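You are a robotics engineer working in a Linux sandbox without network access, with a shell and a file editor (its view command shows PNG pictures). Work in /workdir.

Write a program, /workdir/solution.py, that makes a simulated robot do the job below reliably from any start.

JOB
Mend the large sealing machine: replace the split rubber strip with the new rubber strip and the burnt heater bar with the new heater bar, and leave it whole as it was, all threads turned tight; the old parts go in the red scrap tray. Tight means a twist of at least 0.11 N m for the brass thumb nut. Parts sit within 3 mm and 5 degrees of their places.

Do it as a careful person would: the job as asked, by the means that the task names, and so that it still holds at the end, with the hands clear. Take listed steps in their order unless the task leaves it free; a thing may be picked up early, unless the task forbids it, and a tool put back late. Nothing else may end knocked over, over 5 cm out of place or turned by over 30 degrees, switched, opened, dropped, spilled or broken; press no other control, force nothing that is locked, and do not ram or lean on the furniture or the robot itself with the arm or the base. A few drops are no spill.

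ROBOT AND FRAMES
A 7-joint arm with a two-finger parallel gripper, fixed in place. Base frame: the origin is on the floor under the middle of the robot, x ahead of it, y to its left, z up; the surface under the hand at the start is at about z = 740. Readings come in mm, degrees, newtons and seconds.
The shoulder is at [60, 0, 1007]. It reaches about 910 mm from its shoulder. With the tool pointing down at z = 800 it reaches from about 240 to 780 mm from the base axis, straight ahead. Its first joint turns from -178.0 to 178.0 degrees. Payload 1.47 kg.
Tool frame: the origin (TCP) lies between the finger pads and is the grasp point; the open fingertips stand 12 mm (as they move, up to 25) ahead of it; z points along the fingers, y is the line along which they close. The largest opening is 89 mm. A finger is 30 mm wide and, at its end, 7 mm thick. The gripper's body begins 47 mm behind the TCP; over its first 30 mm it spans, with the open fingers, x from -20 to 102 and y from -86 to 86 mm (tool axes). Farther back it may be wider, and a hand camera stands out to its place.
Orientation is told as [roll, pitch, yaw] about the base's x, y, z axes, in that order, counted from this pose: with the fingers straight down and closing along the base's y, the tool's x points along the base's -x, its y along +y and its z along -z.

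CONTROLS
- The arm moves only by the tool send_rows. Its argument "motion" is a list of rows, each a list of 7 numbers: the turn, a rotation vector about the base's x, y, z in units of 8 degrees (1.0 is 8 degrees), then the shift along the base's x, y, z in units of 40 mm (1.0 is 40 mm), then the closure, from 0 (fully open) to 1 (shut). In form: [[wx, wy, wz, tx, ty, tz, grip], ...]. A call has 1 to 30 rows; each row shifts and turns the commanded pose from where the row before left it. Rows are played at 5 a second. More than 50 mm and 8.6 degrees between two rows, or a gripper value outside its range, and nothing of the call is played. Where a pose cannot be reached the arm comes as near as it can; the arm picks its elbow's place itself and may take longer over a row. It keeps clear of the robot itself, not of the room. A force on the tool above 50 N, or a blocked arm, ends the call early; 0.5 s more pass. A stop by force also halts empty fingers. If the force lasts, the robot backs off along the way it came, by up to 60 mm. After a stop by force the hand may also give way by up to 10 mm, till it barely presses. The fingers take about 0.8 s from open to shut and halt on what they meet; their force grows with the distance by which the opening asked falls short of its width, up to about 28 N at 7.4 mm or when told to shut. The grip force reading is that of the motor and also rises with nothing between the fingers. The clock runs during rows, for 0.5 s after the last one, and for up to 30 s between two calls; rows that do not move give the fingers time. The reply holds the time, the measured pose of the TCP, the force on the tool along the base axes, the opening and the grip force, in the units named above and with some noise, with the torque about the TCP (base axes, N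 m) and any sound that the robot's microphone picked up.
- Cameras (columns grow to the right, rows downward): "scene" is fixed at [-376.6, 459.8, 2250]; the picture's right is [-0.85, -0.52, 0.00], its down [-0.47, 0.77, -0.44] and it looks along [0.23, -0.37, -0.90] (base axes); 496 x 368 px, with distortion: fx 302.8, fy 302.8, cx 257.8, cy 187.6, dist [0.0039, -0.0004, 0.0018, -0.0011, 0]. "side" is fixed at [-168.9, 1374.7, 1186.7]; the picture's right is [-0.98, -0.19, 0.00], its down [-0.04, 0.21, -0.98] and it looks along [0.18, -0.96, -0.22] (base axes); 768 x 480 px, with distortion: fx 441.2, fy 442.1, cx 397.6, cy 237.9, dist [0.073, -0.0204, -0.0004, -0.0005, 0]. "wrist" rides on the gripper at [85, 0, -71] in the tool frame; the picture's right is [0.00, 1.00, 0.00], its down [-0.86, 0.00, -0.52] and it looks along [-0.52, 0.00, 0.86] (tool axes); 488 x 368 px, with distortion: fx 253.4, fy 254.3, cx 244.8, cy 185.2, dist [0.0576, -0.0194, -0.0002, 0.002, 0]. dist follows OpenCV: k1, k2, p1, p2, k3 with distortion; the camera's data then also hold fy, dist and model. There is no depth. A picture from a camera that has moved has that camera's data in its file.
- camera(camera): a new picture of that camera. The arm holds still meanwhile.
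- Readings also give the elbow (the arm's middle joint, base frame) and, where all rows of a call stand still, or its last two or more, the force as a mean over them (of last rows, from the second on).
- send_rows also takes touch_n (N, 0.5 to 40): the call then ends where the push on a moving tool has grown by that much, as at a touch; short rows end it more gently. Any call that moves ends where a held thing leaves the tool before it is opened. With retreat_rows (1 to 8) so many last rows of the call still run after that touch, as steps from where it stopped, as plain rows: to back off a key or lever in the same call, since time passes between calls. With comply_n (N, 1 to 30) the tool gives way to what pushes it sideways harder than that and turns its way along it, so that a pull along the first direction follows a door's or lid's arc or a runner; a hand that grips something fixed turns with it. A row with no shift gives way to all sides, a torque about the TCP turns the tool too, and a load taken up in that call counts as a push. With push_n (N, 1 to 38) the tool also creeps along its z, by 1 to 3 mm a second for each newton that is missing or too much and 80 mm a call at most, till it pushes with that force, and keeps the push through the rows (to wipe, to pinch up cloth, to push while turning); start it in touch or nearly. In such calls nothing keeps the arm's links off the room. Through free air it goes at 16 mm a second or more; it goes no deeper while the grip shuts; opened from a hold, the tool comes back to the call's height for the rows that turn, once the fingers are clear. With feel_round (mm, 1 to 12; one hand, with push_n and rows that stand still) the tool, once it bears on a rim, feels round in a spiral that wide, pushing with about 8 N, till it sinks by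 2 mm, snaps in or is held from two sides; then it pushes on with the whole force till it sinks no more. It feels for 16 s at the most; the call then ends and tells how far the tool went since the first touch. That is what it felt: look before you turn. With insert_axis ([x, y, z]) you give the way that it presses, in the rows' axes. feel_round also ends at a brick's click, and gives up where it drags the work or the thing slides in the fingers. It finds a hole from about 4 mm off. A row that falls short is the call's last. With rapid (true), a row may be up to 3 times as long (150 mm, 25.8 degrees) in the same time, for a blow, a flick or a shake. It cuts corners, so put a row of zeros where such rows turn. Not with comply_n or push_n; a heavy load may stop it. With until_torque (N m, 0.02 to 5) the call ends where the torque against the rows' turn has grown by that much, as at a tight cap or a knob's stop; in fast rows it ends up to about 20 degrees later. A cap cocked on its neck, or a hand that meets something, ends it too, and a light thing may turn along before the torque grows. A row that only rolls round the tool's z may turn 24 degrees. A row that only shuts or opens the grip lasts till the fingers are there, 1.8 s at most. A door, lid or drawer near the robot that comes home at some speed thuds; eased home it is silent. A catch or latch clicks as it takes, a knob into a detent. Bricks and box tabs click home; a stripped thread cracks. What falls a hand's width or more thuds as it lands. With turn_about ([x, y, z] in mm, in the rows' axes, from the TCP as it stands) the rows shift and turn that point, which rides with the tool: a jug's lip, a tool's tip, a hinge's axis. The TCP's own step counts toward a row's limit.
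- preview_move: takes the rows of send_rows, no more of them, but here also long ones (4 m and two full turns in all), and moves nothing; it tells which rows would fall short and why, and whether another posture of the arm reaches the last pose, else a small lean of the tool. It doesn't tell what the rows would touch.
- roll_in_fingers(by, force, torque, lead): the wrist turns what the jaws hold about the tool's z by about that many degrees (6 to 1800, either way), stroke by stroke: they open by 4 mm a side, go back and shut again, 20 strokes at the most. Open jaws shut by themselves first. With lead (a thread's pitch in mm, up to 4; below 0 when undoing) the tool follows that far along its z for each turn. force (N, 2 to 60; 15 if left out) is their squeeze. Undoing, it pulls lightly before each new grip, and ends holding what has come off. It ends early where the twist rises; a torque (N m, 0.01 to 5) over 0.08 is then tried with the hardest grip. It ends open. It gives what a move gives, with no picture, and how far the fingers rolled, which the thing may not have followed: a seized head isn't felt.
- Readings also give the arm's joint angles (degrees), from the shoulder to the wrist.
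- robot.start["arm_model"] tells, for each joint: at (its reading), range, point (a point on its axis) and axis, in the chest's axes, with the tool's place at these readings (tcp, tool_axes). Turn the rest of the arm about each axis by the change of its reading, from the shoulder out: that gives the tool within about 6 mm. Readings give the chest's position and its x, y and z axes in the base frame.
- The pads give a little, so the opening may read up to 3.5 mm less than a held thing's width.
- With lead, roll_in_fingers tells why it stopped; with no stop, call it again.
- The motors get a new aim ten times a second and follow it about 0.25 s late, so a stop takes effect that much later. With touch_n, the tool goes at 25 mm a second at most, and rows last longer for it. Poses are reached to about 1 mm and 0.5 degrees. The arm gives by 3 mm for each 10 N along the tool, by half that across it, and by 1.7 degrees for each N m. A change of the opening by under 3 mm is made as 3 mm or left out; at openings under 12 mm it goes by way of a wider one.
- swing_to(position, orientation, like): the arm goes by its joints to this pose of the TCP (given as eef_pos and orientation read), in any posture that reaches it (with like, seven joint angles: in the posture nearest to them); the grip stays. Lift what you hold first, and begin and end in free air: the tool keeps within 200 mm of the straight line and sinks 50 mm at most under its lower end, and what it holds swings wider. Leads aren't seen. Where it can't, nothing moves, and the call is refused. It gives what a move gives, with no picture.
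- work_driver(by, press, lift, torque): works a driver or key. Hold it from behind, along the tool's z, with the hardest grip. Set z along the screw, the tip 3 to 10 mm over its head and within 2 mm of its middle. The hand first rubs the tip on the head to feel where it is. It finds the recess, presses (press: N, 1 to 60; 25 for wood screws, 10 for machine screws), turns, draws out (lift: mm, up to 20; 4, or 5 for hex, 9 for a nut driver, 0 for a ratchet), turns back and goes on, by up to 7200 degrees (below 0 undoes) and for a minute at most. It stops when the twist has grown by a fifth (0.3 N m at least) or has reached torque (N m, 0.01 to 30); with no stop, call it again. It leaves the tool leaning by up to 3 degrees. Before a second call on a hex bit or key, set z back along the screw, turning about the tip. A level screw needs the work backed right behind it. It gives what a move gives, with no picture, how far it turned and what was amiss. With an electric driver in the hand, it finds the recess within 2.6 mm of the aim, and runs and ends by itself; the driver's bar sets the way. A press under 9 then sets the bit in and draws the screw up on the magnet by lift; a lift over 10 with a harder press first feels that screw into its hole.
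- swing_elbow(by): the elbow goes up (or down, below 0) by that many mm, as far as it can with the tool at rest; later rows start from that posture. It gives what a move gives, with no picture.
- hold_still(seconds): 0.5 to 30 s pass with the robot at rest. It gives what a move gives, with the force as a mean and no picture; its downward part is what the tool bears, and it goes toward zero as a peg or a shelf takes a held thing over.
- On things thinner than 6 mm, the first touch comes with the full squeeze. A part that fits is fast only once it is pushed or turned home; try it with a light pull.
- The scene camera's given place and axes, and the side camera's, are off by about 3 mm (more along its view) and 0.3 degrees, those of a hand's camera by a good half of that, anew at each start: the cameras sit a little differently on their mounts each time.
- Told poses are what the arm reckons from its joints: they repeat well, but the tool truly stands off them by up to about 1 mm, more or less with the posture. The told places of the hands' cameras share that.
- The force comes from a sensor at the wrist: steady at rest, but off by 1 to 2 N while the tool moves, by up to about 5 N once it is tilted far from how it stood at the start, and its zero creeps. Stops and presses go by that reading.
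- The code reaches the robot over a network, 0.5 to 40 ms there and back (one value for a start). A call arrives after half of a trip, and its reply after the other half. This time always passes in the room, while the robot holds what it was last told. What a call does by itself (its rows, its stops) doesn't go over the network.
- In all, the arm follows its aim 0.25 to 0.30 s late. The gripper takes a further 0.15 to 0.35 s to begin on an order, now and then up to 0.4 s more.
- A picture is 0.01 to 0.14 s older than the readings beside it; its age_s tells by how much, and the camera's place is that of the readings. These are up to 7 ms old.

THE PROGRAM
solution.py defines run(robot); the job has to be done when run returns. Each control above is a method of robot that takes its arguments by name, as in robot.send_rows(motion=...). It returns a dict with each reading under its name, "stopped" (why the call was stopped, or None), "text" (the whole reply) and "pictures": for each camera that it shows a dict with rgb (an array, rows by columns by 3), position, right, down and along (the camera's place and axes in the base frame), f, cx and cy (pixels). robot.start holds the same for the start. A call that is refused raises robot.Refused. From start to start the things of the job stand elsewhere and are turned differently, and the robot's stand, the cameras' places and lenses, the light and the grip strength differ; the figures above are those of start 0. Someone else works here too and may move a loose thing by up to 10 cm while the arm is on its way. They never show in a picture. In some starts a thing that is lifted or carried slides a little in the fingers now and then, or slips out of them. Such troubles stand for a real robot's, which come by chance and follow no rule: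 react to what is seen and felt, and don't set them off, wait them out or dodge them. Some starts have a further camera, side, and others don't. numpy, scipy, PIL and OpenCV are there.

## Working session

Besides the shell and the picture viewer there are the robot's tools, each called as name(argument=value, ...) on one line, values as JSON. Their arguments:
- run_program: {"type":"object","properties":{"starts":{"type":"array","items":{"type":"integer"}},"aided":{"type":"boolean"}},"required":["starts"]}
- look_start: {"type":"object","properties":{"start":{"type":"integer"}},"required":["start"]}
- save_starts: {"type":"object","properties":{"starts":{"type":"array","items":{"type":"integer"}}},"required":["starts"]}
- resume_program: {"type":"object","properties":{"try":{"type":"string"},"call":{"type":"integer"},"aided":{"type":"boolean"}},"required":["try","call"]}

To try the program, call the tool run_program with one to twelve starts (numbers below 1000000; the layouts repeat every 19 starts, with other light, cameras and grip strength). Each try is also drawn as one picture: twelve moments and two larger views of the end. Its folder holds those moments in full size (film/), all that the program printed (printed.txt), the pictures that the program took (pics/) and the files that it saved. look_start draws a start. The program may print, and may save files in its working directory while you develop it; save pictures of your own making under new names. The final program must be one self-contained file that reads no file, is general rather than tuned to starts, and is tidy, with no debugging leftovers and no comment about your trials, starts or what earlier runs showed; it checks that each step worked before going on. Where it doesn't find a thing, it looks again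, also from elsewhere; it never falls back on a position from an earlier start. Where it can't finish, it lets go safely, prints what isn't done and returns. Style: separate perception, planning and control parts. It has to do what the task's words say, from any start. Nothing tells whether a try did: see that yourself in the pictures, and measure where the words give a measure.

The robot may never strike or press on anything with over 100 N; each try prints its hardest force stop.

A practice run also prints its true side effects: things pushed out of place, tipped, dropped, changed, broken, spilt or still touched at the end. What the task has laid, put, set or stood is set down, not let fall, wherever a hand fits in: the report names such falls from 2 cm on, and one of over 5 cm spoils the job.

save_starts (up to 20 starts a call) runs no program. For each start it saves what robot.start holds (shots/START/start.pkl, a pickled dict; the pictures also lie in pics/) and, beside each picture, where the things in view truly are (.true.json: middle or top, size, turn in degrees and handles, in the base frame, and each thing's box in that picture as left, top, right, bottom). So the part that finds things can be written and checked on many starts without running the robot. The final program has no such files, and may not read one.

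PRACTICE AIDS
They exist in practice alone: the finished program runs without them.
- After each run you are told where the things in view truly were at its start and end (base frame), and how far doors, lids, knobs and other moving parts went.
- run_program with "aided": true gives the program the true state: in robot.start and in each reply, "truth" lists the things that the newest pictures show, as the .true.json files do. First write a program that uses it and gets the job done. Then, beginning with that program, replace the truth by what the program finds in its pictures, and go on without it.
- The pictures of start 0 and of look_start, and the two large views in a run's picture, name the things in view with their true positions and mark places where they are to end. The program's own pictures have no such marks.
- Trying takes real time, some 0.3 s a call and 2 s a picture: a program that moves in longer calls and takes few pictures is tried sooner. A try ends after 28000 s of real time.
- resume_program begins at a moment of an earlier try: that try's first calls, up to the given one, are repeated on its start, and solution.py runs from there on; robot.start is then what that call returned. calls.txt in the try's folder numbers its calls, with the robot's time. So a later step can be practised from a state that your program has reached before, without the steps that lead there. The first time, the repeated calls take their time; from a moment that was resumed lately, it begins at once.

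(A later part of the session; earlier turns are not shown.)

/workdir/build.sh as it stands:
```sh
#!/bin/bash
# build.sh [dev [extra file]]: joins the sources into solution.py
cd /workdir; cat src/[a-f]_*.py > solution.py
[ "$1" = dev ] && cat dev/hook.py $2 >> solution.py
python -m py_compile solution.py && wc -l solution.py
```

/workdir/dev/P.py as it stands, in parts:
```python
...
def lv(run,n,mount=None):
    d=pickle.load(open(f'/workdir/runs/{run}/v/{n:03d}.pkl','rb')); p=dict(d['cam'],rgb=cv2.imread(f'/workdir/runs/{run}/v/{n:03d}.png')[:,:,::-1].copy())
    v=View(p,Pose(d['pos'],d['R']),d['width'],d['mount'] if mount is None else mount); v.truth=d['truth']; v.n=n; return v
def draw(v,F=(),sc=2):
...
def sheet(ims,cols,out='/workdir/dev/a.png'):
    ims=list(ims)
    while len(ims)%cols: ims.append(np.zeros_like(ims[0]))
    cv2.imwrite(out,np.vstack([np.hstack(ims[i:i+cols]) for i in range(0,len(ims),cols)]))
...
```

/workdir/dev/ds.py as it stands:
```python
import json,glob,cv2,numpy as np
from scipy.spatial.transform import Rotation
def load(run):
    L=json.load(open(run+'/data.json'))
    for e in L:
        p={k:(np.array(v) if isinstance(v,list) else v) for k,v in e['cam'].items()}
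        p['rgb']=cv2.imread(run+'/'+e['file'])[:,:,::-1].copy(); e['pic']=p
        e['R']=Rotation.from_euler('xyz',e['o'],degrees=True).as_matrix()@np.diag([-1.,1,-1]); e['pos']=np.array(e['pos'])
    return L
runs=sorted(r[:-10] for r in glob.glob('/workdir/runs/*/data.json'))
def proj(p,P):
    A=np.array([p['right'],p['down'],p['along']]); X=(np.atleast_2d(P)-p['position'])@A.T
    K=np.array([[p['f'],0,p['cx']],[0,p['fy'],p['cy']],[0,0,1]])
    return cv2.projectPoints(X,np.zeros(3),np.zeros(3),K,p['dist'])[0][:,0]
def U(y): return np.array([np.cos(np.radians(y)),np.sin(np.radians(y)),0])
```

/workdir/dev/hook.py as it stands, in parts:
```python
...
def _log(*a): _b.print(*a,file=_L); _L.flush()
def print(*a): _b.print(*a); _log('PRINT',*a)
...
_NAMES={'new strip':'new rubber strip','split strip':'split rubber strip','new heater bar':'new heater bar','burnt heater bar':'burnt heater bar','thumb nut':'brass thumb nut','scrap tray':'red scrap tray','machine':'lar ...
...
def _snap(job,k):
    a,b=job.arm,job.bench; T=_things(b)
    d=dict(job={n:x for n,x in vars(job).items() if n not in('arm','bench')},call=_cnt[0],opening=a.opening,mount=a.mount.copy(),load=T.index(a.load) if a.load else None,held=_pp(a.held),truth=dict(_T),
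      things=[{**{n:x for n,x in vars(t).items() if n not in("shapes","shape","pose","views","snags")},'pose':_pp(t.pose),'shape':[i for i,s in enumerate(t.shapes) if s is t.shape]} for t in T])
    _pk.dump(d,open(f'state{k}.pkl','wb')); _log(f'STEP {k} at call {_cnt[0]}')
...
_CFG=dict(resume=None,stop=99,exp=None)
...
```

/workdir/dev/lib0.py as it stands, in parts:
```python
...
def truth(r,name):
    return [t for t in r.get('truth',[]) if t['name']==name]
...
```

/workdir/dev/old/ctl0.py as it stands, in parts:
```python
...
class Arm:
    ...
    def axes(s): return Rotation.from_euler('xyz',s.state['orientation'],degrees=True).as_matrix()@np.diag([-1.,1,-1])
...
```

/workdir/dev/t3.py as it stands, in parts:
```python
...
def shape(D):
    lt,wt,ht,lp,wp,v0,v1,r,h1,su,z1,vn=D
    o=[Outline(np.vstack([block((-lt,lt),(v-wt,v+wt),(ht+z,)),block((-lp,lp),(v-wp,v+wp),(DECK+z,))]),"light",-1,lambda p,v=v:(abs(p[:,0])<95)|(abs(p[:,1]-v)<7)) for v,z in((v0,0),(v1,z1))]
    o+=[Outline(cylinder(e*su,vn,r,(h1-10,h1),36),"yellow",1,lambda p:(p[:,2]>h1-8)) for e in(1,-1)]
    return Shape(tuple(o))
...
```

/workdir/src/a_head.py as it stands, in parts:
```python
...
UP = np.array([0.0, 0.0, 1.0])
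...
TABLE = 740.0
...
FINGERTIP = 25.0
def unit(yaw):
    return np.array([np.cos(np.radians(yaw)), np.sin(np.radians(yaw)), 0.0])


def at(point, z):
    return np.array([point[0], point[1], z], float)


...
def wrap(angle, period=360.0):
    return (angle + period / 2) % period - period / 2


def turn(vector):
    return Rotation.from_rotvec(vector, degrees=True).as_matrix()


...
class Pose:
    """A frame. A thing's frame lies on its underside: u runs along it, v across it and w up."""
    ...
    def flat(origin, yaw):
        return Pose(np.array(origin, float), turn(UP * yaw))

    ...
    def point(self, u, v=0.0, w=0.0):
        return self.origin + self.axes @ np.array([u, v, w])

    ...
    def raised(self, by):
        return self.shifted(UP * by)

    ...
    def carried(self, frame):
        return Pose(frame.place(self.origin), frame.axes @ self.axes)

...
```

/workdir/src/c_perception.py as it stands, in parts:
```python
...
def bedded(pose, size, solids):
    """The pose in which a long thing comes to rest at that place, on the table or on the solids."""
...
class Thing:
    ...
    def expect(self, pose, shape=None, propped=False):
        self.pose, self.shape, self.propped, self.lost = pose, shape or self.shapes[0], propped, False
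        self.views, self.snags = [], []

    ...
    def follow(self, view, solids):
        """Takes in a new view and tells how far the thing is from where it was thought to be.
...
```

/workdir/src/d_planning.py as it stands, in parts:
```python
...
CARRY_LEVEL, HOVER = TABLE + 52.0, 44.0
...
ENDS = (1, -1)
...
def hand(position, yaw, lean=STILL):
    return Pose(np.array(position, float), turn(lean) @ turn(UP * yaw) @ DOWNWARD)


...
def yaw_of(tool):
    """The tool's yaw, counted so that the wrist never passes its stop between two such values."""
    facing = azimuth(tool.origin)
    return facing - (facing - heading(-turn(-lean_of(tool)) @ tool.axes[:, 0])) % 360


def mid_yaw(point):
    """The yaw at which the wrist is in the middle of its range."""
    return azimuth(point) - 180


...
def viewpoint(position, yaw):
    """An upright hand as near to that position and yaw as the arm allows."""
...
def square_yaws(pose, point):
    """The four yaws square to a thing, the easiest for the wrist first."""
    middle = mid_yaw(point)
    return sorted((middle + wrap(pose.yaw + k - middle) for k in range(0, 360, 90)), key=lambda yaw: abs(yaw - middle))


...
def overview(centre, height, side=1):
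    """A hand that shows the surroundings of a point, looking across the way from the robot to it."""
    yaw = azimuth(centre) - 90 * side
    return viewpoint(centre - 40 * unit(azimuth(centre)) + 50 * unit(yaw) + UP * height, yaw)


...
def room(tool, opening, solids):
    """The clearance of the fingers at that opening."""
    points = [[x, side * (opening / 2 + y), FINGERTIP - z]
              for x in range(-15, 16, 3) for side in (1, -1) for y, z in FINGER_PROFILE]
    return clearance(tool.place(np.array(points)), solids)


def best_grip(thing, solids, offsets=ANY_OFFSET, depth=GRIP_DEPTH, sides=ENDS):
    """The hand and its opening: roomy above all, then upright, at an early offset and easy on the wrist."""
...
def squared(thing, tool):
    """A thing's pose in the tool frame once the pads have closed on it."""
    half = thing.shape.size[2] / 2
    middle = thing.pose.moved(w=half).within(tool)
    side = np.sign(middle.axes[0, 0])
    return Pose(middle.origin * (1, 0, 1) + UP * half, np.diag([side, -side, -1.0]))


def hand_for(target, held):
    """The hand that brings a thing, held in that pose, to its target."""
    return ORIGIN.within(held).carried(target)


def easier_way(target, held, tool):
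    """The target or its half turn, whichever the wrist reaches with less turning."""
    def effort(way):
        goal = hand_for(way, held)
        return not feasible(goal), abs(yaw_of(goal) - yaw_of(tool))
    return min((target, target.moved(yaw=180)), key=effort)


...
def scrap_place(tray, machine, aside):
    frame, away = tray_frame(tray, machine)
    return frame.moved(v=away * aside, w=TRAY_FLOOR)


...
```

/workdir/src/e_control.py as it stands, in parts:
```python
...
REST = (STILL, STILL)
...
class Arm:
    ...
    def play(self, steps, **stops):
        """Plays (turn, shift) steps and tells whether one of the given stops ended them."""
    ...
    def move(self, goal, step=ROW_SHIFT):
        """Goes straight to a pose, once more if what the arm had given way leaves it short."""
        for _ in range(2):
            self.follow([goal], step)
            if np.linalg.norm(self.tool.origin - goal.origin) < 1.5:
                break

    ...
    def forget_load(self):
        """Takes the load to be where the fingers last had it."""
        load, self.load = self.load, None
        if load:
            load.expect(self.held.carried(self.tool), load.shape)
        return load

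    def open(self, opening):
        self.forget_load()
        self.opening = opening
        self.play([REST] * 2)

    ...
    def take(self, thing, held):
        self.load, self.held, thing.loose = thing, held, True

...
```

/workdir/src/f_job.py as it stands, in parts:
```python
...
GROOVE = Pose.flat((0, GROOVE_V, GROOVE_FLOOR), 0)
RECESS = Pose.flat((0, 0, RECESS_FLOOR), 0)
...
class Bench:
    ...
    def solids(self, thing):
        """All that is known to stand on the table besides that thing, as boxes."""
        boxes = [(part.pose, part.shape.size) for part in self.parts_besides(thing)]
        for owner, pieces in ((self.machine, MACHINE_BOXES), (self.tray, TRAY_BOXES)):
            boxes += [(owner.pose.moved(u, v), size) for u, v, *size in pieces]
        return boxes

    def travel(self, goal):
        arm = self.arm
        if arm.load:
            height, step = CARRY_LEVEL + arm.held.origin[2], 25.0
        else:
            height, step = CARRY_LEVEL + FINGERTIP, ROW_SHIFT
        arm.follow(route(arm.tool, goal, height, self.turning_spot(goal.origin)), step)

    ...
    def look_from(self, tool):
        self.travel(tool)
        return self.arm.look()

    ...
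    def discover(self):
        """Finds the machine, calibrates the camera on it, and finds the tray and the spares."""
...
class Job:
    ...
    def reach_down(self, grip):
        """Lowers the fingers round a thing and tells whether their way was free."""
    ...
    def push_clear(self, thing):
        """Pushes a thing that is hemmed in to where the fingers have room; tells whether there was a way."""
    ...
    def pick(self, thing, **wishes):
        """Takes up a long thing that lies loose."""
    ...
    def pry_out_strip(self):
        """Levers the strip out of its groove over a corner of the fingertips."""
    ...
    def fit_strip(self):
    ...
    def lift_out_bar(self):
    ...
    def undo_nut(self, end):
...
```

resume_program(try="026_start0", call=138, aided=true)

```text
start 0: the program ran to its end; ended at 533 s after 173 calls; force stops 0; side effects: none; picture: runs/030_start0/film.png
truly, at the start (base frame, mm): large vacuum sealer middle [469.0, 267.0, 758.0], turned -89.0 degrees; new heater bar middle [657.0, 240.0, 746.0], turned -92.0 degrees; brass thumb nut middle [440.0, 388.0, 773.0], turned -89.0 degrees; brass thumb nut middle [443.0, 144.0, 773.0], turned -89.0 degrees; foam ring middle [483.0, 267.0, 768.0], turned -89.0 degrees; foam ring middle [559.0, 268.0, 768.0], turned -89.0 degrees; new rubber strip middle [721.0, 182.0, 747.0], turned -84.0 degrees; split rubber strip middle [601.0, 268.0, 767.0], turned -89.0 degrees; burnt heater bar middle [441.0, 266.0, 767.0], turned -89.0 degrees; scrap top [605.0, -4.0, 744.0], turned -88.0 degrees; red scrap tray middle [605.0, -4.0, 751.0], turned -88.0 degrees
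truly, at the end (base frame, mm): large vacuum sealer middle [469.0, 267.0, 758.0], turned -89.0 degrees; new heater bar middle [657.0, 240.0, 746.0], turned -92.0 degrees; brass thumb nut middle [440.0, 388.0, 773.0], turned -89.0 degrees; brass thumb nut middle [443.0, 144.0, 773.0], turned -89.0 degrees; foam ring middle [483.0, 267.0, 768.0], turned -89.0 degrees; foam ring middle [559.0, 268.0, 768.0], turned -89.0 degrees; new rubber strip middle [601.0, 268.0, 767.0], turned 91.0 degrees; split rubber strip middle [606.0, 21.0, 749.0], turned -178.0 degrees; burnt heater bar middle [441.0, 266.0, 767.0], turned -89.0 degrees; scrap top [606.0, -4.0, 744.0], turned -88.0 degrees; large sealer lid middle [573.0, 268.0, 752.0], turned to 180.0 degrees (shut 0.0, open 180.0); red scrap tray middle [606.0, -4.0, 751.0], turned -88.0 degrees; white card box lid flap middle [513.0, 519.0, 741.0], turned to 0.0 degrees (shut 90.0, open 0.0)
truly, parts that move: large sealer lid turns from 0 (shut) to 180 (open) degrees: 180 at the start, 180 to 180 on the way, 180 at the end; white card box lid flap turns from 90 (shut) to 0 (open) degrees: 0 at the start, 0 to 0 on the way, 0 at the end; white card box left lid wing turns from 90 (shut) to 0 (open) degrees: 0 at the start, 0 to 0 on the way, 0 at the end; white card box lid turns from 90 (shut) to 0 (open) degrees: 0 at the start, 0 to 0 on the way, 0 at the end; white card box right lid wing turns from 90 (shut) to 0 (open) degrees: 0 at the start, 0 to 0 on the way, 0 at the end; white card box left back ear turns from 90 (shut) to 0 (open) degrees: 0 at the start, 0 to 0 on the way, 0 at the end
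the new strip was hemmed in
```

```bash
cd /workdir; ./build.sh dev
```

```text
1714 solution.py
```

run_program(starts=[38,40,41,46,52,54], aided=true)

```text
start 38: the program ran to its end; ended at 869 s after 477 calls; force stops 0; side effects: none; picture: runs/031_start38/film.png
truly, at the start (base frame, mm): large vacuum sealer middle [469.0, 267.0, 758.0], turned -89.0 degrees; new heater bar middle [657.0, 240.0, 746.0], turned -92.0 degrees; brass thumb nut middle [440.0, 388.0, 773.0], turned -89.0 degrees; brass thumb nut middle [443.0, 144.0, 773.0], turned -89.0 degrees; foam ring middle [483.0, 267.0, 768.0], turned -89.0 degrees; foam ring middle [559.0, 268.0, 768.0], turned -89.0 degrees; new rubber strip middle [721.0, 182.0, 747.0], turned -84.0 degrees; split rubber strip middle [601.0, 268.0, 767.0], turned -89.0 degrees; burnt heater bar middle [441.0, 266.0, 767.0], turned -89.0 degrees; scrap top [605.0, -4.0, 744.0], turned -88.0 degrees; large sealer lid middle [573.0, 268.0, 752.0], turned to 180.0 degrees (shut 0.0, open 180.0); red scrap tray middle [605.0, -4.0, 751.0], turned -88.0 degrees
truly, at the end (base frame, mm): large vacuum sealer middle [469.0, 267.0, 758.0], turned -89.0 degrees; new heater bar middle [441.0, 267.0, 767.0], turned -89.0 degrees; brass thumb nut middle [439.0, 389.0, 773.0], turned -79.0 degrees; brass thumb nut middle [442.0, 145.0, 773.0], turned 31.0 degrees; foam ring middle [483.0, 267.0, 768.0], turned -89.0 degrees; foam ring middle [559.0, 268.0, 768.0], turned -89.0 degrees; new rubber strip middle [601.0, 268.0, 767.0], turned -89.0 degrees; split rubber strip middle [604.0, 24.0, 751.0], turned -178.0 degrees; burnt heater bar middle [605.0, -5.0, 750.0], turned -178.0 degrees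; scrap top [605.0, -4.0, 744.0], turned -88.0 degrees; large sealer lid middle [572.0, 268.0, 752.0], turned to 180.0 degrees (shut 0.0, open 180.0); white card box lid flap middle [513.0, 519.0, 741.0], turned to 0.0 degrees (shut 90.0, open 0.0); white card box right lid wing middle [422.0, 598.0, 741.0], turned to 0.0 degrees (shut 90.0, open 0.0); white card box lid middle [513.0, 600.0, 741.0], turned to 0.0 degrees (shut 90.0, open 0.0)
truly, parts that move: large sealer lid turns from 0 (shut) to 180 (open) degrees: 180 at the start, 180 to 180 on the way, 180 at the end; white card box right lid wing turns from 90 (shut) to 0 (open) degrees: 0 at the start, 0 to 0 on the way, 0 at the end; white card box lid flap turns from 90 (shut) to 0 (open) degrees: 0 at the start, 0 to 0 on the way, 0 at the end; white card box lid turns from 90 (shut) to 0 (open) degrees: 0 at the start, 0 to 0 on the way, 0 at the end; white card box left lid wing turns from 90 (shut) to 0 (open) degrees: 0 at the start, 0 to 0 on the way, 0 at the end; white card box right back ear turns from 90 (shut) to 0 (open) degrees: 0 at the start, 0 to 0 on the way, 0 at the end
A nut is tight, at 0.18 N m.
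A nut is tight, at 0.20 N m.

start 40: the program ran to its end; ended at 987 s after 530 calls; force stops 0; side effects: none; picture: runs/031_start40/film.png
truly, at the start (base frame, mm): large vacuum sealer middle [333.0, 229.0, 758.0], turned -94.0 degrees; new heater bar middle [593.0, 154.0, 746.0], turned -89.0 degrees; brass thumb nut middle [314.0, 353.0, 773.0], turned -94.0 degrees; brass thumb nut middle [296.0, 109.0, 773.0], turned -94.0 degrees; foam ring middle [347.0, 228.0, 768.0], turned -94.0 degrees; foam ring middle [423.0, 223.0, 768.0], turned -94.0 degrees; new rubber strip middle [534.0, 214.0, 745.0], turned -84.0 degrees; split rubber strip middle [464.0, 220.0, 767.0], turned -94.0 degrees; burnt heater bar middle [305.0, 231.0, 767.0], turned -94.0 degrees; scrap top [443.0, -98.0, 744.0], turned -80.0 degrees; white card box right lid wing middle [322.0, 498.0, 741.0], turned to 0.0 degrees (shut 90.0, open 0.0); white card box right back ear middle [313.0, 587.0, 741.0], turned to 0.0 degrees (shut 90.0, open 0.0); white card box right side middle [313.0, 677.0, 741.0], turned to 0.0 degrees (shut 90.0, open 0.0); white card box lid middle [413.0, 500.0, 741.0], turned to 0.0 degrees (shut 90.0, open 0.0); white card box lid flap middle [413.0, 419.0, 741.0], turned to 0.0 degrees (shut 90.0, open 0.0); white card box back wall middle [413.0, 586.0, 741.0], turned to -0.0 degrees (shut 90.0, open 0.0)
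truly, at the end (base frame, mm): large vacuum sealer middle [331.0, 229.0, 758.0], turned -94.0 degrees; new heater bar middle [303.0, 231.0, 767.0], turned -94.0 degrees; brass thumb nut middle [312.0, 353.0, 773.0], turned 68.0 degrees; brass thumb nut middle [295.0, 109.0, 773.0], turned 43.0 degrees; foam ring middle [345.0, 228.0, 768.0], turned -94.0 degrees; foam ring middle [421.0, 222.0, 768.0], turned -94.0 degrees; new rubber strip middle [463.0, 219.0, 767.0], turned 86.0 degrees; split rubber strip middle [439.0, -73.0, 751.0], turned -169.0 degrees; burnt heater bar middle [443.0, -99.0, 750.0], turned -171.0 degrees; scrap top [444.0, -98.0, 744.0], turned -80.0 degrees; white card box lid flap middle [413.0, 419.0, 741.0], turned to 0.0 degrees (shut 90.0, open 0.0); white card box right lid wing middle [322.0, 498.0, 741.0], turned to 0.0 degrees (shut 90.0, open 0.0); large sealer lid middle [435.0, 221.0, 752.0], turned to 180.0 degrees (shut 0.0, open 180.0); white card box lid middle [413.0, 500.0, 741.0], turned to 0.0 degrees (shut 90.0, open 0.0); white card box right back ear middle [313.0, 587.0, 741.0], turned to 0.0 degrees (shut 90.0, open 0.0); white card box left lid wing middle [504.0, 498.0, 741.0], turned to 0.0 degrees (shut 90.0, open 0.0)
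truly, parts that move: white card box right lid wing turns from 90 (shut) to 0 (open) degrees: 0 at the start, 0 to 0 on the way, 0 at the end; white card box right back ear turns from 90 (shut) to 0 (open) degrees: 0 at the start, 0 to 0 on the way, 0 at the end; white card box right side turns from 90 (shut) to 0 (open) degrees: 0 at the start, 0 to 0 on the way, 0 at the end; white card box lid turns from 90 (shut) to 0 (open) degrees: 0 at the start, 0 to 0 on the way, 0 at the end; white card box lid flap turns from 90 (shut) to 0 (open) degrees: 0 at the start, 0 to 0 on the way, 0 at the end; white card box back wall turns from 90 (shut) to 0 (open) degrees: -0 at the start, -0 to -0 on the way, -0 at the end; large sealer lid turns from 0 (shut) to 180 (open) degrees: 180 at the start, 180 to 180 on the way, 180 at the end; white card box left lid wing turns from 90 (shut) to 0 (open) degrees: 0 at the start, 0 to 0 on the way, 0 at the end
A nut is tight, at 0.20 N m.
A nut is tight, at 0.21 N m.

start 41: the program ran to its end; ended at 1039 s after 567 calls; force stops 0; side effects: none; picture: runs/031_start41/film.png
truly, at the start (base frame, mm): large vacuum sealer middle [482.0, 327.0, 758.0], turned -96.0 degrees; new heater bar middle [574.0, 105.0, 746.0], turned 175.0 degrees; brass thumb nut middle [468.0, 452.0, 773.0], turned -96.0 degrees; brass thumb nut middle [441.0, 209.0, 773.0], turned -96.0 degrees; foam ring middle [496.0, 326.0, 768.0], turned -96.0 degrees; foam ring middle [572.0, 317.0, 768.0], turned -96.0 degrees; new rubber strip middle [764.0, 300.0, 745.0], turned -107.0 degrees; split rubber strip middle [613.0, 313.0, 767.0], turned -96.0 degrees; burnt heater bar middle [454.0, 330.0, 767.0], turned -96.0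 degrees; scrap top [592.0, 10.0, 744.0], turned -92.0 degrees
truly, at the end (base frame, mm): large vacuum sealer middle [481.0, 327.0, 758.0], turned -96.0 degrees; new heater bar middle [454.0, 330.0, 767.0], turned 84.0 degrees; brass thumb nut middle [467.0, 452.0, 773.0], turned 104.0 degrees; brass thumb nut middle [440.0, 209.0, 773.0], turned -4.0 degrees; foam ring middle [495.0, 326.0, 768.0], turned -96.0 degrees; foam ring middle [571.0, 317.0, 768.0], turned -96.0 degrees; new rubber strip middle [612.0, 313.0, 767.0], turned 84.0 degrees; split rubber strip middle [595.0, 37.0, 751.0], turned 178.0 degrees; burnt heater bar middle [592.0, 8.0, 750.0], turned 178.0 degrees; scrap top [593.0, 10.0, 744.0], turned -92.0 degrees; large sealer lid middle [584.0, 316.0, 752.0], turned to 180.0 degrees (shut 0.0, open 180.0); white card box lid flap middle [563.0, 519.0, 741.0], turned to 0.0 degrees (shut 90.0, open 0.0); white card box right lid wing middle [472.0, 598.0, 741.0], turned to 0.0 degrees (shut 90.0, open 0.0); white card box lid middle [563.0, 600.0, 741.0], turned to 0.0 degrees (shut 90.0, open 0.0)
truly, parts that move: large sealer lid turns from 0 (shut) to 180 (open) degrees: 180 at the start, 180 to 180 on the way, 180 at the end; white card box lid flap turns from 90 (shut) to 0 (open) degrees: 0 at the start, 0 to 0 on the way, 0 at the end; white card box right lid wing turns from 90 (shut) to 0 (open) degrees: 0 at the start, 0 to 0 on the way, 0 at the end; white card box lid turns from 90 (shut) to 0 (open) degrees: 0 at the start, 0 to 0 on the way, 0 at the end; white card box left lid wing turns from 90 (shut) to 0 (open) degrees: 0 at the start, 0 to 0 on the way, 0 at the end; white card box right back ear turns from 90 (shut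) to 0 (open) degrees: 0 at the start, 0 to 0 on the way, 0 at the end
the new heater bar slipped from the fingers
A nut is tight, at 0.20 N m.
A nut is tight, at 0.21 N m.

start 46: the program ran to its end; ended at 882 s after 471 calls; force stops 0; side effects: none; picture: runs/031_start46/film.png
truly, at the start (base frame, mm): large vacuum sealer middle [462.0, 368.0, 759.0], turned -90.0 degrees; new heater bar middle [515.0, 88.0, 746.0], turned 8.0 degrees; brass thumb nut middle [434.0, 489.0, 776.0], turned -90.0 degrees; brass thumb nut middle [434.0, 245.0, 774.0], turned -90.0 degrees; foam ring middle [476.0, 368.0, 769.0], turned -90.0 degrees; foam ring middle [552.0, 368.0, 769.0], turned -90.0 degrees; new rubber strip middle [699.0, 285.0, 747.0], turned -92.0 degrees; split rubber strip middle [594.0, 368.0, 768.0], turned -90.0 degrees; burnt heater bar middle [434.0, 368.0, 769.0], turned -90.0 degrees; scrap top [548.0, -24.0, 744.0], turned -90.0 degrees; red scrap tray middle [548.0, -24.0, 751.0], turned -90.0 degrees
truly, at the end (base frame, mm): large vacuum sealer middle [463.0, 368.0, 759.0], turned -90.0 degrees; new heater bar middle [435.0, 369.0, 769.0], turned 90.0 degrees; brass thumb nut middle [436.0, 490.0, 776.0], turned 121.0 degrees; brass thumb nut middle [435.0, 246.0, 774.0], turned 10.0 degrees; foam ring middle [477.0, 368.0, 769.0], turned -90.0 degrees; foam ring middle [553.0, 367.0, 769.0], turned -90.0 degrees; new rubber strip middle [595.0, 367.0, 768.0], turned -90.0 degrees; split rubber strip middle [547.0, 3.0, 751.0], turned -180.0 degrees; burnt heater bar middle [546.0, -26.0, 750.0], turned -180.0 degrees; scrap top [548.0, -24.0, 744.0], turned -90.0 degrees; large sealer lid middle [567.0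, 367.0, 753.0], turned to 180.0 degrees (shut 0.0, open 180.0); white card box lid flap middle [513.0, 519.0, 741.0], turned to -0.2 degrees (shut 90.0, open 0.0); white card box right lid wing middle [422.0, 598.0, 742.0], turned to -0.0 degrees (shut 90.0, open 0.0); white card box lid middle [513.0, 600.0, 742.0], turned to -0.0 degrees (shut 90.0, open 0.0); white card box right back ear middle [413.0, 687.0, 742.0], turned to -0.0 degrees (shut 90.0, open 0.0)
truly, parts that move: white card box right lid wing turns from 90 (shut) to 0 (open) degrees: -0 at the start, -0 to -0 on the way, -0 at the end; large sealer lid turns from 0 (shut) to 180 (open) degrees: 180 at the start, 179.9 to 180 on the way, 180 at the end; white card box lid flap turns from 90 (shut) to 0 (open) degrees: -0.2 at the start, -0.3 to -0.1 on the way, -0.2 at the end; white card box lid turns from 90 (shut) to 0 (open) degrees: 0 at the start, 0 to 0 on the way, -0 at the end; white card box left lid wing turns from 90 (shut) to 0 (open) degrees: 0 at the start, 0 to 0 on the way, 0 at the end; white card box right back ear turns from 90 (shut) to 0 (open) degrees: -0 at the start, -0 to -0 on the way, -0 at the end; white card box back wall turns from 90 (shut) to 0 (open) degrees: -0 at the start, -0 to -0 on the way, 0 at the end
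A nut is tight, at 0.20 N m.
A nut is tight, at 0.21 N m.

start 52: the program ran to its end; ended at 1276 s after 639 calls; force stops 0; side effects: none; picture: runs/031_start52/film.png
truly, at the start (base frame, mm): large vacuum sealer middle [308.0, 337.0, 758.0], turned -53.0 degrees; new heater bar middle [445.0, 481.0, 746.0], turned -46.0 degrees; brass thumb nut middle [213.0, 418.0, 773.0], turned -53.0 degrees; brass thumb nut middle [359.0, 223.0, 773.0], turned -53.0 degrees; foam ring middle [320.0, 346.0, 768.0], turned -53.0 degrees; foam ring middle [381.0, 391.0, 768.0], turned -53.0 degrees; new rubber strip middle [452.0, 553.0, 745.0], turned 145.0 degrees; split rubber strip middle [414.0, 417.0, 767.0], turned -53.0 degrees; burnt heater bar middle [286.0, 321.0, 767.0], turned -53.0 degrees; scrap top [607.0, 182.0, 744.0], turned -35.0 degrees; white card box right lid wing middle [88.0, 509.0, 741.0], turned to 0.0 degrees (shut 90.0, open 0.0); white card box right back ear middle [18.0, 565.0, 741.0], turned to 0.0 degrees (shut 90.0, open 0.0); white card box lid middle [150.0, 575.0, 741.0], turned to 0.0 degrees (shut 90.0, open 0.0); white card box lid flap middle [208.0, 518.0, 741.0], turned to 0.0 degrees (shut 90.0, open 0.0); white card box back wall middle [90.0, 636.0, 741.0], turned to -0.0 degrees (shut 90.0, open 0.0); white card box right side middle [-46.0, 629.0, 741.0], turned to 0.0 degrees (shut 90.0, open 0.0)
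truly, at the end (base frame, mm): large vacuum sealer middle [308.0, 337.0, 758.0], turned -53.0 degrees; new heater bar middle [445.0, 481.0, 746.0], turned -46.0 degrees; brass thumb nut middle [246.0, 445.0, 773.0], turned 82.0 degrees; brass thumb nut middle [394.0, 247.0, 773.0], turned 88.0 degrees; foam ring middle [320.0, 346.0, 768.0], turned -53.0 degrees; foam ring middle [380.0, 391.0, 768.0], turned -53.0 degrees; new rubber strip middle [414.0, 417.0, 767.0], turned 127.0 degrees; split rubber strip middle [587.0, 198.0, 751.0], turned -125.0 degrees; burnt heater bar middle [443.0, 245.0, 779.0], turned -54.0 degrees; scrap top [608.0, 182.0, 744.0], turned -35.0 degrees; red scrap tray middle [608.0, 182.0, 751.0], turned -35.0 degrees; large sealer lid middle [391.0, 400.0, 752.0], turned to 180.0 degrees (shut 0.0, open 180.0)
truly, parts that move: white card box right lid wing turns from 90 (shut) to 0 (open) degrees: 0 at the start, 0 to 0 on the way, 0 at the end; white card box right back ear turns from 90 (shut) to 0 (open) degrees: 0 at the start, 0 to 0 on the way, 0 at the end; white card box lid turns from 90 (shut) to 0 (open) degrees: 0 at the start, 0 to 0 on the way, 0 at the end; white card box lid flap turns from 90 (shut) to 0 (open) degrees: 0 at the start, 0 to 0 on the way, 0 at the end; white card box back wall turns from 90 (shut) to 0 (open) degrees: -0 at the start, -0 to -0 on the way, -0 at the end; white card box right side turns from 90 (shut) to 0 (open) degrees: 0 at the start, 0 to 0 on the way, 0 at the end; white card box left lid wing turns from 90 (shut) to 0 (open) degrees: 0 at the start, 0 to 0 on the way, 0 at the end; large sealer lid turns from 0 (shut) to 180 (open) degrees: 180 at the start, 180 to 180 on the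 way, 180 at the end
the burnt heater bar slipped from the fingers
the burnt heater bar was not seen at rest
the burnt heater bar was not seen at rest
the burnt heater bar was not seen at rest
the burnt heater bar was not seen at rest
the burnt heater bar was not seen at rest
the burnt heater bar was not found
the burnt heater bar was not seen at rest
Gave up, as the burnt heater bar was not seen at rest. Not done: scrap the burnt bar; put in the new bar; bed the new bar in its recess; put back the first nut; tighten the first nut; put back the second nut; tighten the second nut.

start 54: the program ran to its end; ended at 1059 s after 579 calls; force stops 0; side effects: none; picture: runs/031_start54/film.png
truly, at the start (base frame, mm): large vacuum sealer middle [476.0, 363.0, 759.0], turned -90.0 degrees; new heater bar middle [691.0, 334.0, 746.0], turned -104.0 degrees; brass thumb nut middle [448.0, 485.0, 776.0], turned -90.0 degrees; brass thumb nut middle [447.0, 241.0, 774.0], turned -90.0 degrees; foam ring middle [490.0, 363.0, 769.0], turned -90.0 degrees; foam ring middle [566.0, 363.0, 769.0], turned -90.0 degrees; new rubber strip middle [495.0, 130.0, 745.0], turned 23.0 degrees; split rubber strip middle [608.0, 363.0, 768.0], turned -90.0 degrees; burnt heater bar middle [448.0, 364.0, 769.0], turned -90.0 degrees; scrap top [569.0, -24.0, 744.0], turned -81.0 degrees; large sealer lid middle [579.0, 363.0, 753.0], turned to 180.0 degrees (shut 0.0, open 180.0); white card box lid flap middle [513.0, 519.0, 741.0], turned to -0.2 degrees (shut 90.0, open 0.0); white card box right lid wing middle [422.0, 598.0, 742.0], turned to -0.0 degrees (shut 90.0, open 0.0)
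truly, at the end (base frame, mm): large vacuum sealer middle [477.0, 363.0, 759.0], turned -91.0 degrees; new heater bar middle [450.0, 363.0, 769.0], turned -91.0 degrees; brass thumb nut middle [451.0, 485.0, 776.0], turned 136.0 degrees; brass thumb nut middle [447.0, 241.0, 774.0], turned 18.0 degrees; foam ring middle [491.0, 363.0, 769.0], turned -91.0 degrees; foam ring middle [567.0, 362.0, 769.0], turned -91.0 degrees; new rubber strip middle [609.0, 361.0, 768.0], turned 89.0 degrees; split rubber strip middle [565.0, 2.0, 751.0], turned -171.0 degrees; burnt heater bar middle [570.0, -26.0, 750.0], turned -171.0 degrees; scrap top [569.0, -24.0, 744.0], turned -81.0 degrees; large sealer lid middle [581.0, 361.0, 753.0], turned to 180.0 degrees (shut 0.0, open 180.0); white card box lid flap middle [513.0, 519.0, 741.0], turned to -0.2 degrees (shut 90.0, open 0.0); white card box right lid wing middle [422.0, 598.0, 742.0], turned to -0.0 degrees (shut 90.0, open 0.0); white card box lid middle [513.0, 600.0, 742.0], turned to -0.0 degrees (shut 90.0, open 0.0)
truly, parts that move: large sealer lid turns from 0 (shut) to 180 (open) degrees: 180 at the start, 180 to 180 on the way, 180 at the end; white card box lid flap turns from 90 (shut) to 0 (open) degrees: -0.2 at the start, -0.3 to -0.2 on the way, -0.2 at the end; white card box right lid wing turns from 90 (shut) to 0 (open) degrees: -0 at the start, -0 to -0 on the way, -0 at the end; white card box lid turns from 90 (shut) to 0 (open) degrees: 0 at the start, 0 to 0 on the way, -0 at the end; white card box left lid wing turns from 90 (shut) to 0 (open) degrees: 0 at the start, 0 to 0.1 on the way, 0.1 at the end; white card box right back ear turns from 90 (shut) to 0 (open) degrees: -0 at the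 start, -0 to -0 on the way, -0 at the end; white card box back wall turns from 90 (shut) to 0 (open) degrees: 0 at the start, 0 to 0 on the way, -0 at the end
A nut is tight, at 0.20 N m.
A nut is tight, at 0.23 N m.
```

```bash
cd /workdir; L=runs/031_start52/log.txt; grep -n "slipped" -B14 $L | cut -c1-200 | grep -v "  fit"; grep -n "< follow\|< spot\|PRINT" $L | awk -F: '$1>'$(grep -n slipped $L | head -1 | cut -d: -f1) | cut -c1-150 | head -24; echo; grep -n "slipped" -B8 runs/031_start41/log.txt | cut -c1-200 | grep -v "  fit"; n=$(grep -n slipped $L | head -1 | cut -d: -f1); tail -n +$n $L | grep "view" | head -8
```

```text
438-     view 27
439-   > machine_here
441-   < machine_here local -0.11 -0.22 -0.00 0.05
442-   . #283 7r d[35.8 -48.4 -42.2] t513 p 285.6 321.8 803.5 o -0.2 -0.2 -53.0 F 0.3 0.2 0.8 T -0.06 0.03 0.02 w 22.0 q7 -68   
443-   . #284 2r d[0.1 -0.4 -9.4] t514 p 286.7 320.8 793.8 o 0.3 0.3 -52.9 F 0.2 0.2 0.7 T -0.05 0.02 0.02 w 22.0 q7 -67   
444-   . #285 4r d[-1.0 0.6 0.3] t515 p 285.0 322.2 794.5 o -0.2 -0.2 -52.9 F 0.3 0.3 0.7 T -0.05 0.04 0.02 w 22.0 q7 -66   
445-   . #286 4r d[0.7 -0.8 -0.4] t516 p 286.1 321.2 794.1 o -0.2 -0.2 -53.4 F -0.1 -0.2 0.6 T 0.01 -0.03 0.03 w 22.0 q7 -66   
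446-   . #287 7r d[0.0 0.0 -8.0] touch t518 p 285.8 321.6 789.2 o -0.2 -0.2 -53.5 F 0.3 0.2 0.8 T -0.06 0.04 0.03 w 22.0 q7 -64 stopped in row 5: the force on the tool chang  
447-  . #288 2r d[0.0 0.0 2.0] t519 p 285.9 321.2 791.7 o -0.2 -0.2 -53.4 F 0.2 0.1 0.5 T -0.02 0.02 0.02 w 22.0 q7 -65   
448-  . #289 2r d[0.0 0.0 0.0] t520 p 286.0 321.0 791.5 o -0.3 0.1 -53.3 F 0.3 -0.3 0.5 T -0.12 -0.03 -0.02 w 14.0 q7 -66   
449-  . #290 12r d[0.0 0.0 22.0] touch t523 p 285.7 320.4 813.6 o -0.2 0.1 -53.4 F 0.1 0.4 -0.8 T -0.07 0.00 0.02 w 14.0 q7 -70   TRUE 286 321 789 y-53 t0 783 796
450- > lay_on_tray 4.0
451-  . #291 30r d[323.5 -138.9 8.8] t526 p 499.8 228.6 822.0 o -0.3 0.2 -53.4 F 0.0 0.1 0.1 T -0.03 0.00 0.04 w 0.0 q7 -90 stopped in row 12: the held thing left the to  TRUE 443 245 779 y-54 t38 762
452:PRINT the burnt heater bar slipped from the fingers
483:  < spot False burnt heater bar 499.4 228.9 791.6 y-53.4 p0.2 foot 0 TRUE 443 245 779 y-54 t38 762 795
495:  < spot True burnt heater bar 459.9 225.6 774.9 y126.4 p-7.1 foot 0 TRUE 443 245 779 y-54 t38 762 795
506:  < follow inf burnt heater bar 459.9 225.6 774.9 y126.4 p-7.1 foot 0 TRUE 443 245 779 y-54 t38 762 795
516:   < spot True burnt heater bar 461.3 221.2 774.2 y127.2 p-7.1 foot 0 TRUE 443 245 779 y-54 t38 762 795
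525:  < follow inf burnt heater bar 461.3 221.2 774.2 y127.2 p-7.1 foot 0 TRUE 443 245 779 y-54 t38 762 795
535:   < spot True burnt heater bar 462.7 219.2 774.1 y127.3 p-7.2 foot 0 TRUE 443 245 779 y-54 t38 762 795
544:  < follow inf burnt heater bar 462.7 219.2 774.1 y127.3 p-7.2 foot 0 TRUE 443 245 779 y-54 t38 762 795
557:   < spot True burnt heater bar 457.2 226.5 775.2 y127.3 p-7.1 foot 0 TRUE 443 245 779 y-54 t38 762 795
566:  < follow inf burnt heater bar 457.2 226.5 775.2 y127.3 p-7.1 foot 0 TRUE 443 245 779 y-54 t38 762 795
576:   < spot True burnt heater bar 460.6 221.4 774.4 y127.4 p-7.2 foot 0 TRUE 443 245 779 y-54 t38 762 795
577:PRINT the burnt heater bar was not seen at rest
587:  < spot True burnt heater bar 463.4 218.2 773.9 y127.3 p-7.1 foot 0 TRUE 443 245 779 y-54 t38 762 795
598:  < follow inf burnt heater bar 463.4 218.2 773.9 y127.3 p-7.1 foot 0 TRUE 443 245 779 y-54 t38 762 795
611:   < spot True burnt heater bar 456.6 227.0 775.2 y127.1 p-7.1 foot 0 TRUE 443 245 779 y-54 t38 762 795
620:  < follow inf burnt heater bar 456.6 227.0 775.2 y127.1 p-7.1 foot 0 TRUE 443 245 779 y-54 t38 762 795
630:   < spot True burnt heater bar 461.6 220.9 774.2 y127.2 p-7.1 foot 0 TRUE 443 245 779 y-54 t38 762 795
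639:  < follow inf burnt heater bar 461.6 220.9 774.2 y127.2 p-7.1 foot 0 TRUE 443 245 779 y-54 t38 762 795
652:   < spot True burnt heater bar 455.9 228.4 775.5 y127.2 p-7.1 foot 0 TRUE 443 245 779 y-54 t38 762 795
661:  < follow inf burnt heater bar 455.9 228.4 775.5 y127.2 p-7.1 foot 0 TRUE 443 245 779 y-54 t38 762 795
671:   < spot True burnt heater bar 460.4 222.1 774.5 y127.3 p-7.1 foot 0 TRUE 443 245 779 y-54 t38 762 795
672:PRINT the burnt heater bar was not seen at rest
682:  < spot True burnt heater bar 463.2 218.8 773.9 y127.3 p-7.1 foot 0 TRUE 443 245 779 y-54 t38 762 795
694:  < follow 3.2 burnt heater bar 462.4 222.0 774.2 y126.5 p-7.1 foot 0 TRUE 443 245 779 y-54 t38 762 795
702:  < follow inf burnt heater bar 462.4 222.0 774.2 y126.5 p-7.1 foot 0 TRUE 443 245 779 y-54 t38 762 795

495-   . #310 2r d[-0.5 0.0 -7.3] t574 p 573.7 105.2 807.3 o 0.0 -0.1 175.2 F 0.1 0.0 -0.1 T 0.00 0.01 0.00 w 21.1 q7 9   
496-   . #311 10r d[0.0 0.0 -26.8] touch t576 p 574.1 105.4 780.0 o 0.0 -0.1 175.2 F 0.0 0.4 -0.3 T -0.06 -0.01 0.01 w 21.1 q7 8   
497-   . #312 8r d[0.0 0.0 -9.5] touch t578 p 573.5 105.6 769.8 o 0.0 -0.1 175.2 F -0.2 0.0 -0.1 T 0.00 -0.02 0.00 w 21.1 q7 8   
498-   . #313 2r d[0.0 0.0 0.0] t580 p 573.6 105.6 769.9 o 0.1 -0.1 175.2 F 0.0 0.1 -0.3 T -0.04 -0.17 0.00 w 14.1 q7 8   
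499-   . #314 3r d[0.0 0.0 12.0] t581 p 573.3 105.4 781.9 o 0.0 -0.1 175.2 F 0.3 0.2 -0.9 T -0.03 0.05 0.00 w 14.1 q7 8   TRUE 574 105 758 y175 t0 752 765
500- > feel_into 15.0 5.0 1.2
501-  > sight
502-   . #315 30r d[-114.4 265.3 40.0] t584 p 473.3 339.5 821.8 o 0.1 0.4 175.1 F 0.3 0.0 -0.3 T -0.02 0.03 0.00 w 0.0 q7 41 stopped in row 14: the held thing left the to  TRUE 498 282 780 y175 t0 774
503:PRINT the new heater bar slipped from the fingers
    view 28
    view 29
    view 30
     view 31
    view 32
     view 33
    view 34
     view 35
```

```bash
cd /workdir; python - <<'EOF'
exec(open('dev/P.py').read())
vs=[lv('031_start52',n) for n in (28,30,32,34)]
sheet([cv2.resize(draw(v,sc=2),None,fx=.7,fy=.7,interpolation=cv2.INTER_AREA) for v in vs],2)
print(vs[0].truth['burnt heater bar'])
EOF
```

```text
[{'name': 'burnt heater bar', 'centre': [443.0, 245.0, 779.0], 'size': [266.0, 14.0, 13.0], 'yaw': -54.0, 'tilt': 38, 'foot_top_z': [762.0, 795.0]}]
```

View /workdir/dev/a.png

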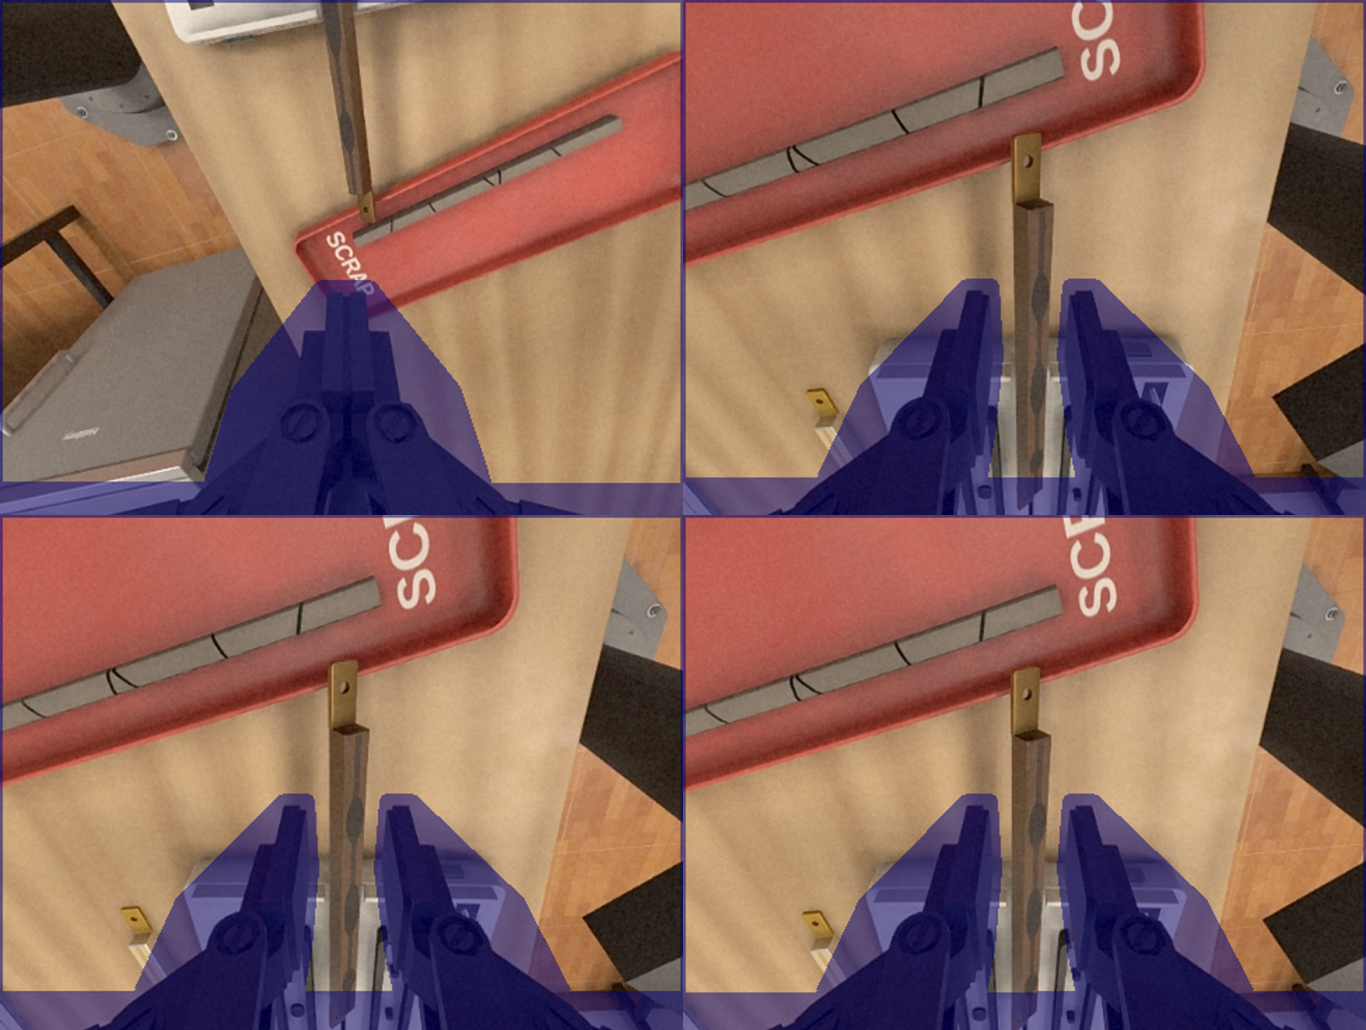

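```bash
cd /workdir; cat > dev/collect.py <<'EOF'
# data collection: drop things along their routes and photograph them (development only)
import random as _rd
_K=[100]
def _tpose(job,th):
    t=_T[_NAMES[th.name]][0]; c=np.array(t['centre']); fl=Pose.flat(c,t['yaw']); r=bedded(fl,th.shapes[0].size,job.bench.solids(th))
    return t,Pose(c-r.axes[:,2]*6.5,r.axes)
def _collect(job,th,a,b,n,rng):
    arm,bench=job.arm,job.bench
    for k in range(n):
        t=rng.uniform(.12,1); pos=a.origin+t*(b.origin-a.origin)+np.array([rng.gauss(0,6),rng.gauss(0,6),0])
        yaw=a.yaw+rng.gauss(0,3)+(rng.random()*wrap(b.yaw-a.yaw,180) if rng.random()<.25+.6*(t>.8) else 0)
        goal=hand_for(easier_way(Pose.flat(at(pos,CARRY_LEVEL+3),yaw),arm.held,arm.tool),arm.held)
        bench.travel(viewpoint(goal.origin,yaw_of(goal)))
        roll=rng.choice((0,0,0,25,-25,40,-40))
        if roll:
            m=arm.held.carried(arm.tool); R=turn(m.axes[:,0]*roll); arm.follow([Pose(m.origin+R@(arm.tool.origin-m.origin)+UP*5,R@arm.tool.axes)])
        arm.forget_load(); arm.opening=22; arm.play([REST]*2); arm.follow([hand(arm.tool.origin+UP*25,yaw_of(arm.tool))]); arm.open(26); th.lost=True
        first=_nv[0]+1; c=at(th.pose.origin,TABLE)+np.array([rng.gauss(0,25),rng.gauss(0,25),0])
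        bench.look_from(overview(c,220,1)); bench.look_from(overview(c,220,-1))
        tr,p=_tpose(job,th); f=Pose.flat(at(p.origin,TABLE+25)+np.array([rng.gauss(0,6),rng.gauss(0,6),0]),p.yaw+rng.gauss(0,2))
        ys=sorted(square_yaws(f,f.origin),key=lambda y:abs(y-yaw_of(arm.tool)))
        along=min((y for y in ys if abs(wrap(y-f.yaw,180))<10),key=lambda y:abs(y-mid_yaw(f.origin)))
        tools=[viewpoint(f.origin+35*unit(y)+UP*110,y) for y in ys if abs(wrap(y-f.yaw,180))>10]
        tools+=[viewpoint(f.origin+du*unit(along)+dv*unit(along+90)+UP*100,along) for du,dv in((-55,50),(-55,-50),(70,-50),(70,50))]
        for tool in tools: bench.look_from(tool)
        _K[0]+=1; _snap(job,_K[0]); tr,p=_tpose(job,th)
        _pk.dump(dict(name=th.name,views=list(range(first,_nv[0]+1)),truth=tr,c=c),open(f'case{_K[0]}.pkl','wb')); _log('CASE',_K[0],th.name,tr)
        th.expect(p,th.shapes[0])
        for attempt in range(4):
            S=bench.solids(th)+th.snags; big=replace(th,shape=replace(th.shape,size=(th.shape.size[0],15,13)))
            ch=best_grip(big,S,offsets=(0,25,50,70,88) if 'strip' in th.name or attempt>1 else (0,12))
            if not ch: return False
            grip,op=ch
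            if room(grip,op,S)<-.5 and job.push_clear(th):
                bench.look_from(overview(at(th.pose.origin,TABLE),220,1)); th.expect(_tpose(job,th)[1],th.shapes[0]); continue
            arm.open(op)
            if job.reach_down(grip):
                arm.opening=0; arm.play([REST]*2)
                if 9<arm.state['width']<20: arm.take(th,squared(th,arm.tool)); arm.move(arm.tool.raised(12),step=6); break
                arm.open(26); arm.move(arm.tool.raised(20))
            th.snags+=[(Pose.flat(grip.point(0,s*(op/2+8),FINGERTIP),grip.yaw),(20,3,9)) for s in ENDS]
        else: return False
    return True
def _try(f,*a):
    try: return f(*a)
    except Trouble as e: _log('TROUBLE',e); return False
def _exp_strips(job,n=6):
    arm,b=job.arm,job.bench; rng=_rd.Random(int(arm.tool.origin[0]*100)); b.discover(); job.pry_out_strip()
    M=b.machine.pose; slot=scrap_place(b.tray.pose,M,-27)
    if _try(_collect,job,b.old_strip,GROOVE.carried(M),slot,n,rng): _try(job.lay_on_tray,partial(scrap_place,aside=-27),4.0)
    else: arm.open(30); b.old_strip.lost=False
    job.pick(b.new_strip); _try(_collect,job,b.new_strip,b.new_strip.pose,GROOVE.carried(M),n,rng)
def _exp_bars(job,n=7):
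    arm,b=job.arm,job.bench; rng=_rd.Random(int(arm.tool.origin[0]*100)); job.lift_out_bar()
    M=b.machine.pose; slot=scrap_place(b.tray.pose,M,1)
    if _try(_collect,job,b.old_bar,RECESS.carried(M),slot,n,rng): _try(job.lay_on_tray,partial(scrap_place,aside=1),4.0)
    else: arm.open(30); b.old_bar.lost=False
    job.pick(b.new_bar); _try(_collect,job,b.new_bar,b.new_bar.pose,RECESS.carried(M),n,rng)
def _exp_both(job):
    arm,b=job.arm,job.bench; rng=_rd.Random(int(arm.tool.origin[0]*100)); b.discover(); job.pry_out_strip()
    M=b.machine.pose
    def old(th,seat,aside,n):
        if _try(_collect,job,th,seat.carried(M),scrap_place(b.tray.pose,M,aside),n,rng): _try(job.lay_on_tray,partial(scrap_place,aside=aside),4.0)
        else: arm.open(30); th.lost=False
    old(b.old_strip,GROOVE,-27,4)
    job.pick(b.new_strip); _try(_collect,job,b.new_strip,b.new_strip.pose,GROOVE.carried(M),5,rng)
    if not _try(lambda:job.fit_strip() or 1): _try(job.fit_strip)
    arm.open(30); job.undo_nut(1); job.undo_nut(-1); job.lift_out_bar(); old(b.old_bar,RECESS,1,5)
    job.pick(b.new_bar); _try(_collect,job,b.new_bar,b.new_bar.pose,RECESS.carried(M),6,rng)
_CFG.update(exp=lambda job:_try(_exp_both,job))
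EOF
./build.sh dev dev/collect.py
```

```text
1784 solution.py
```

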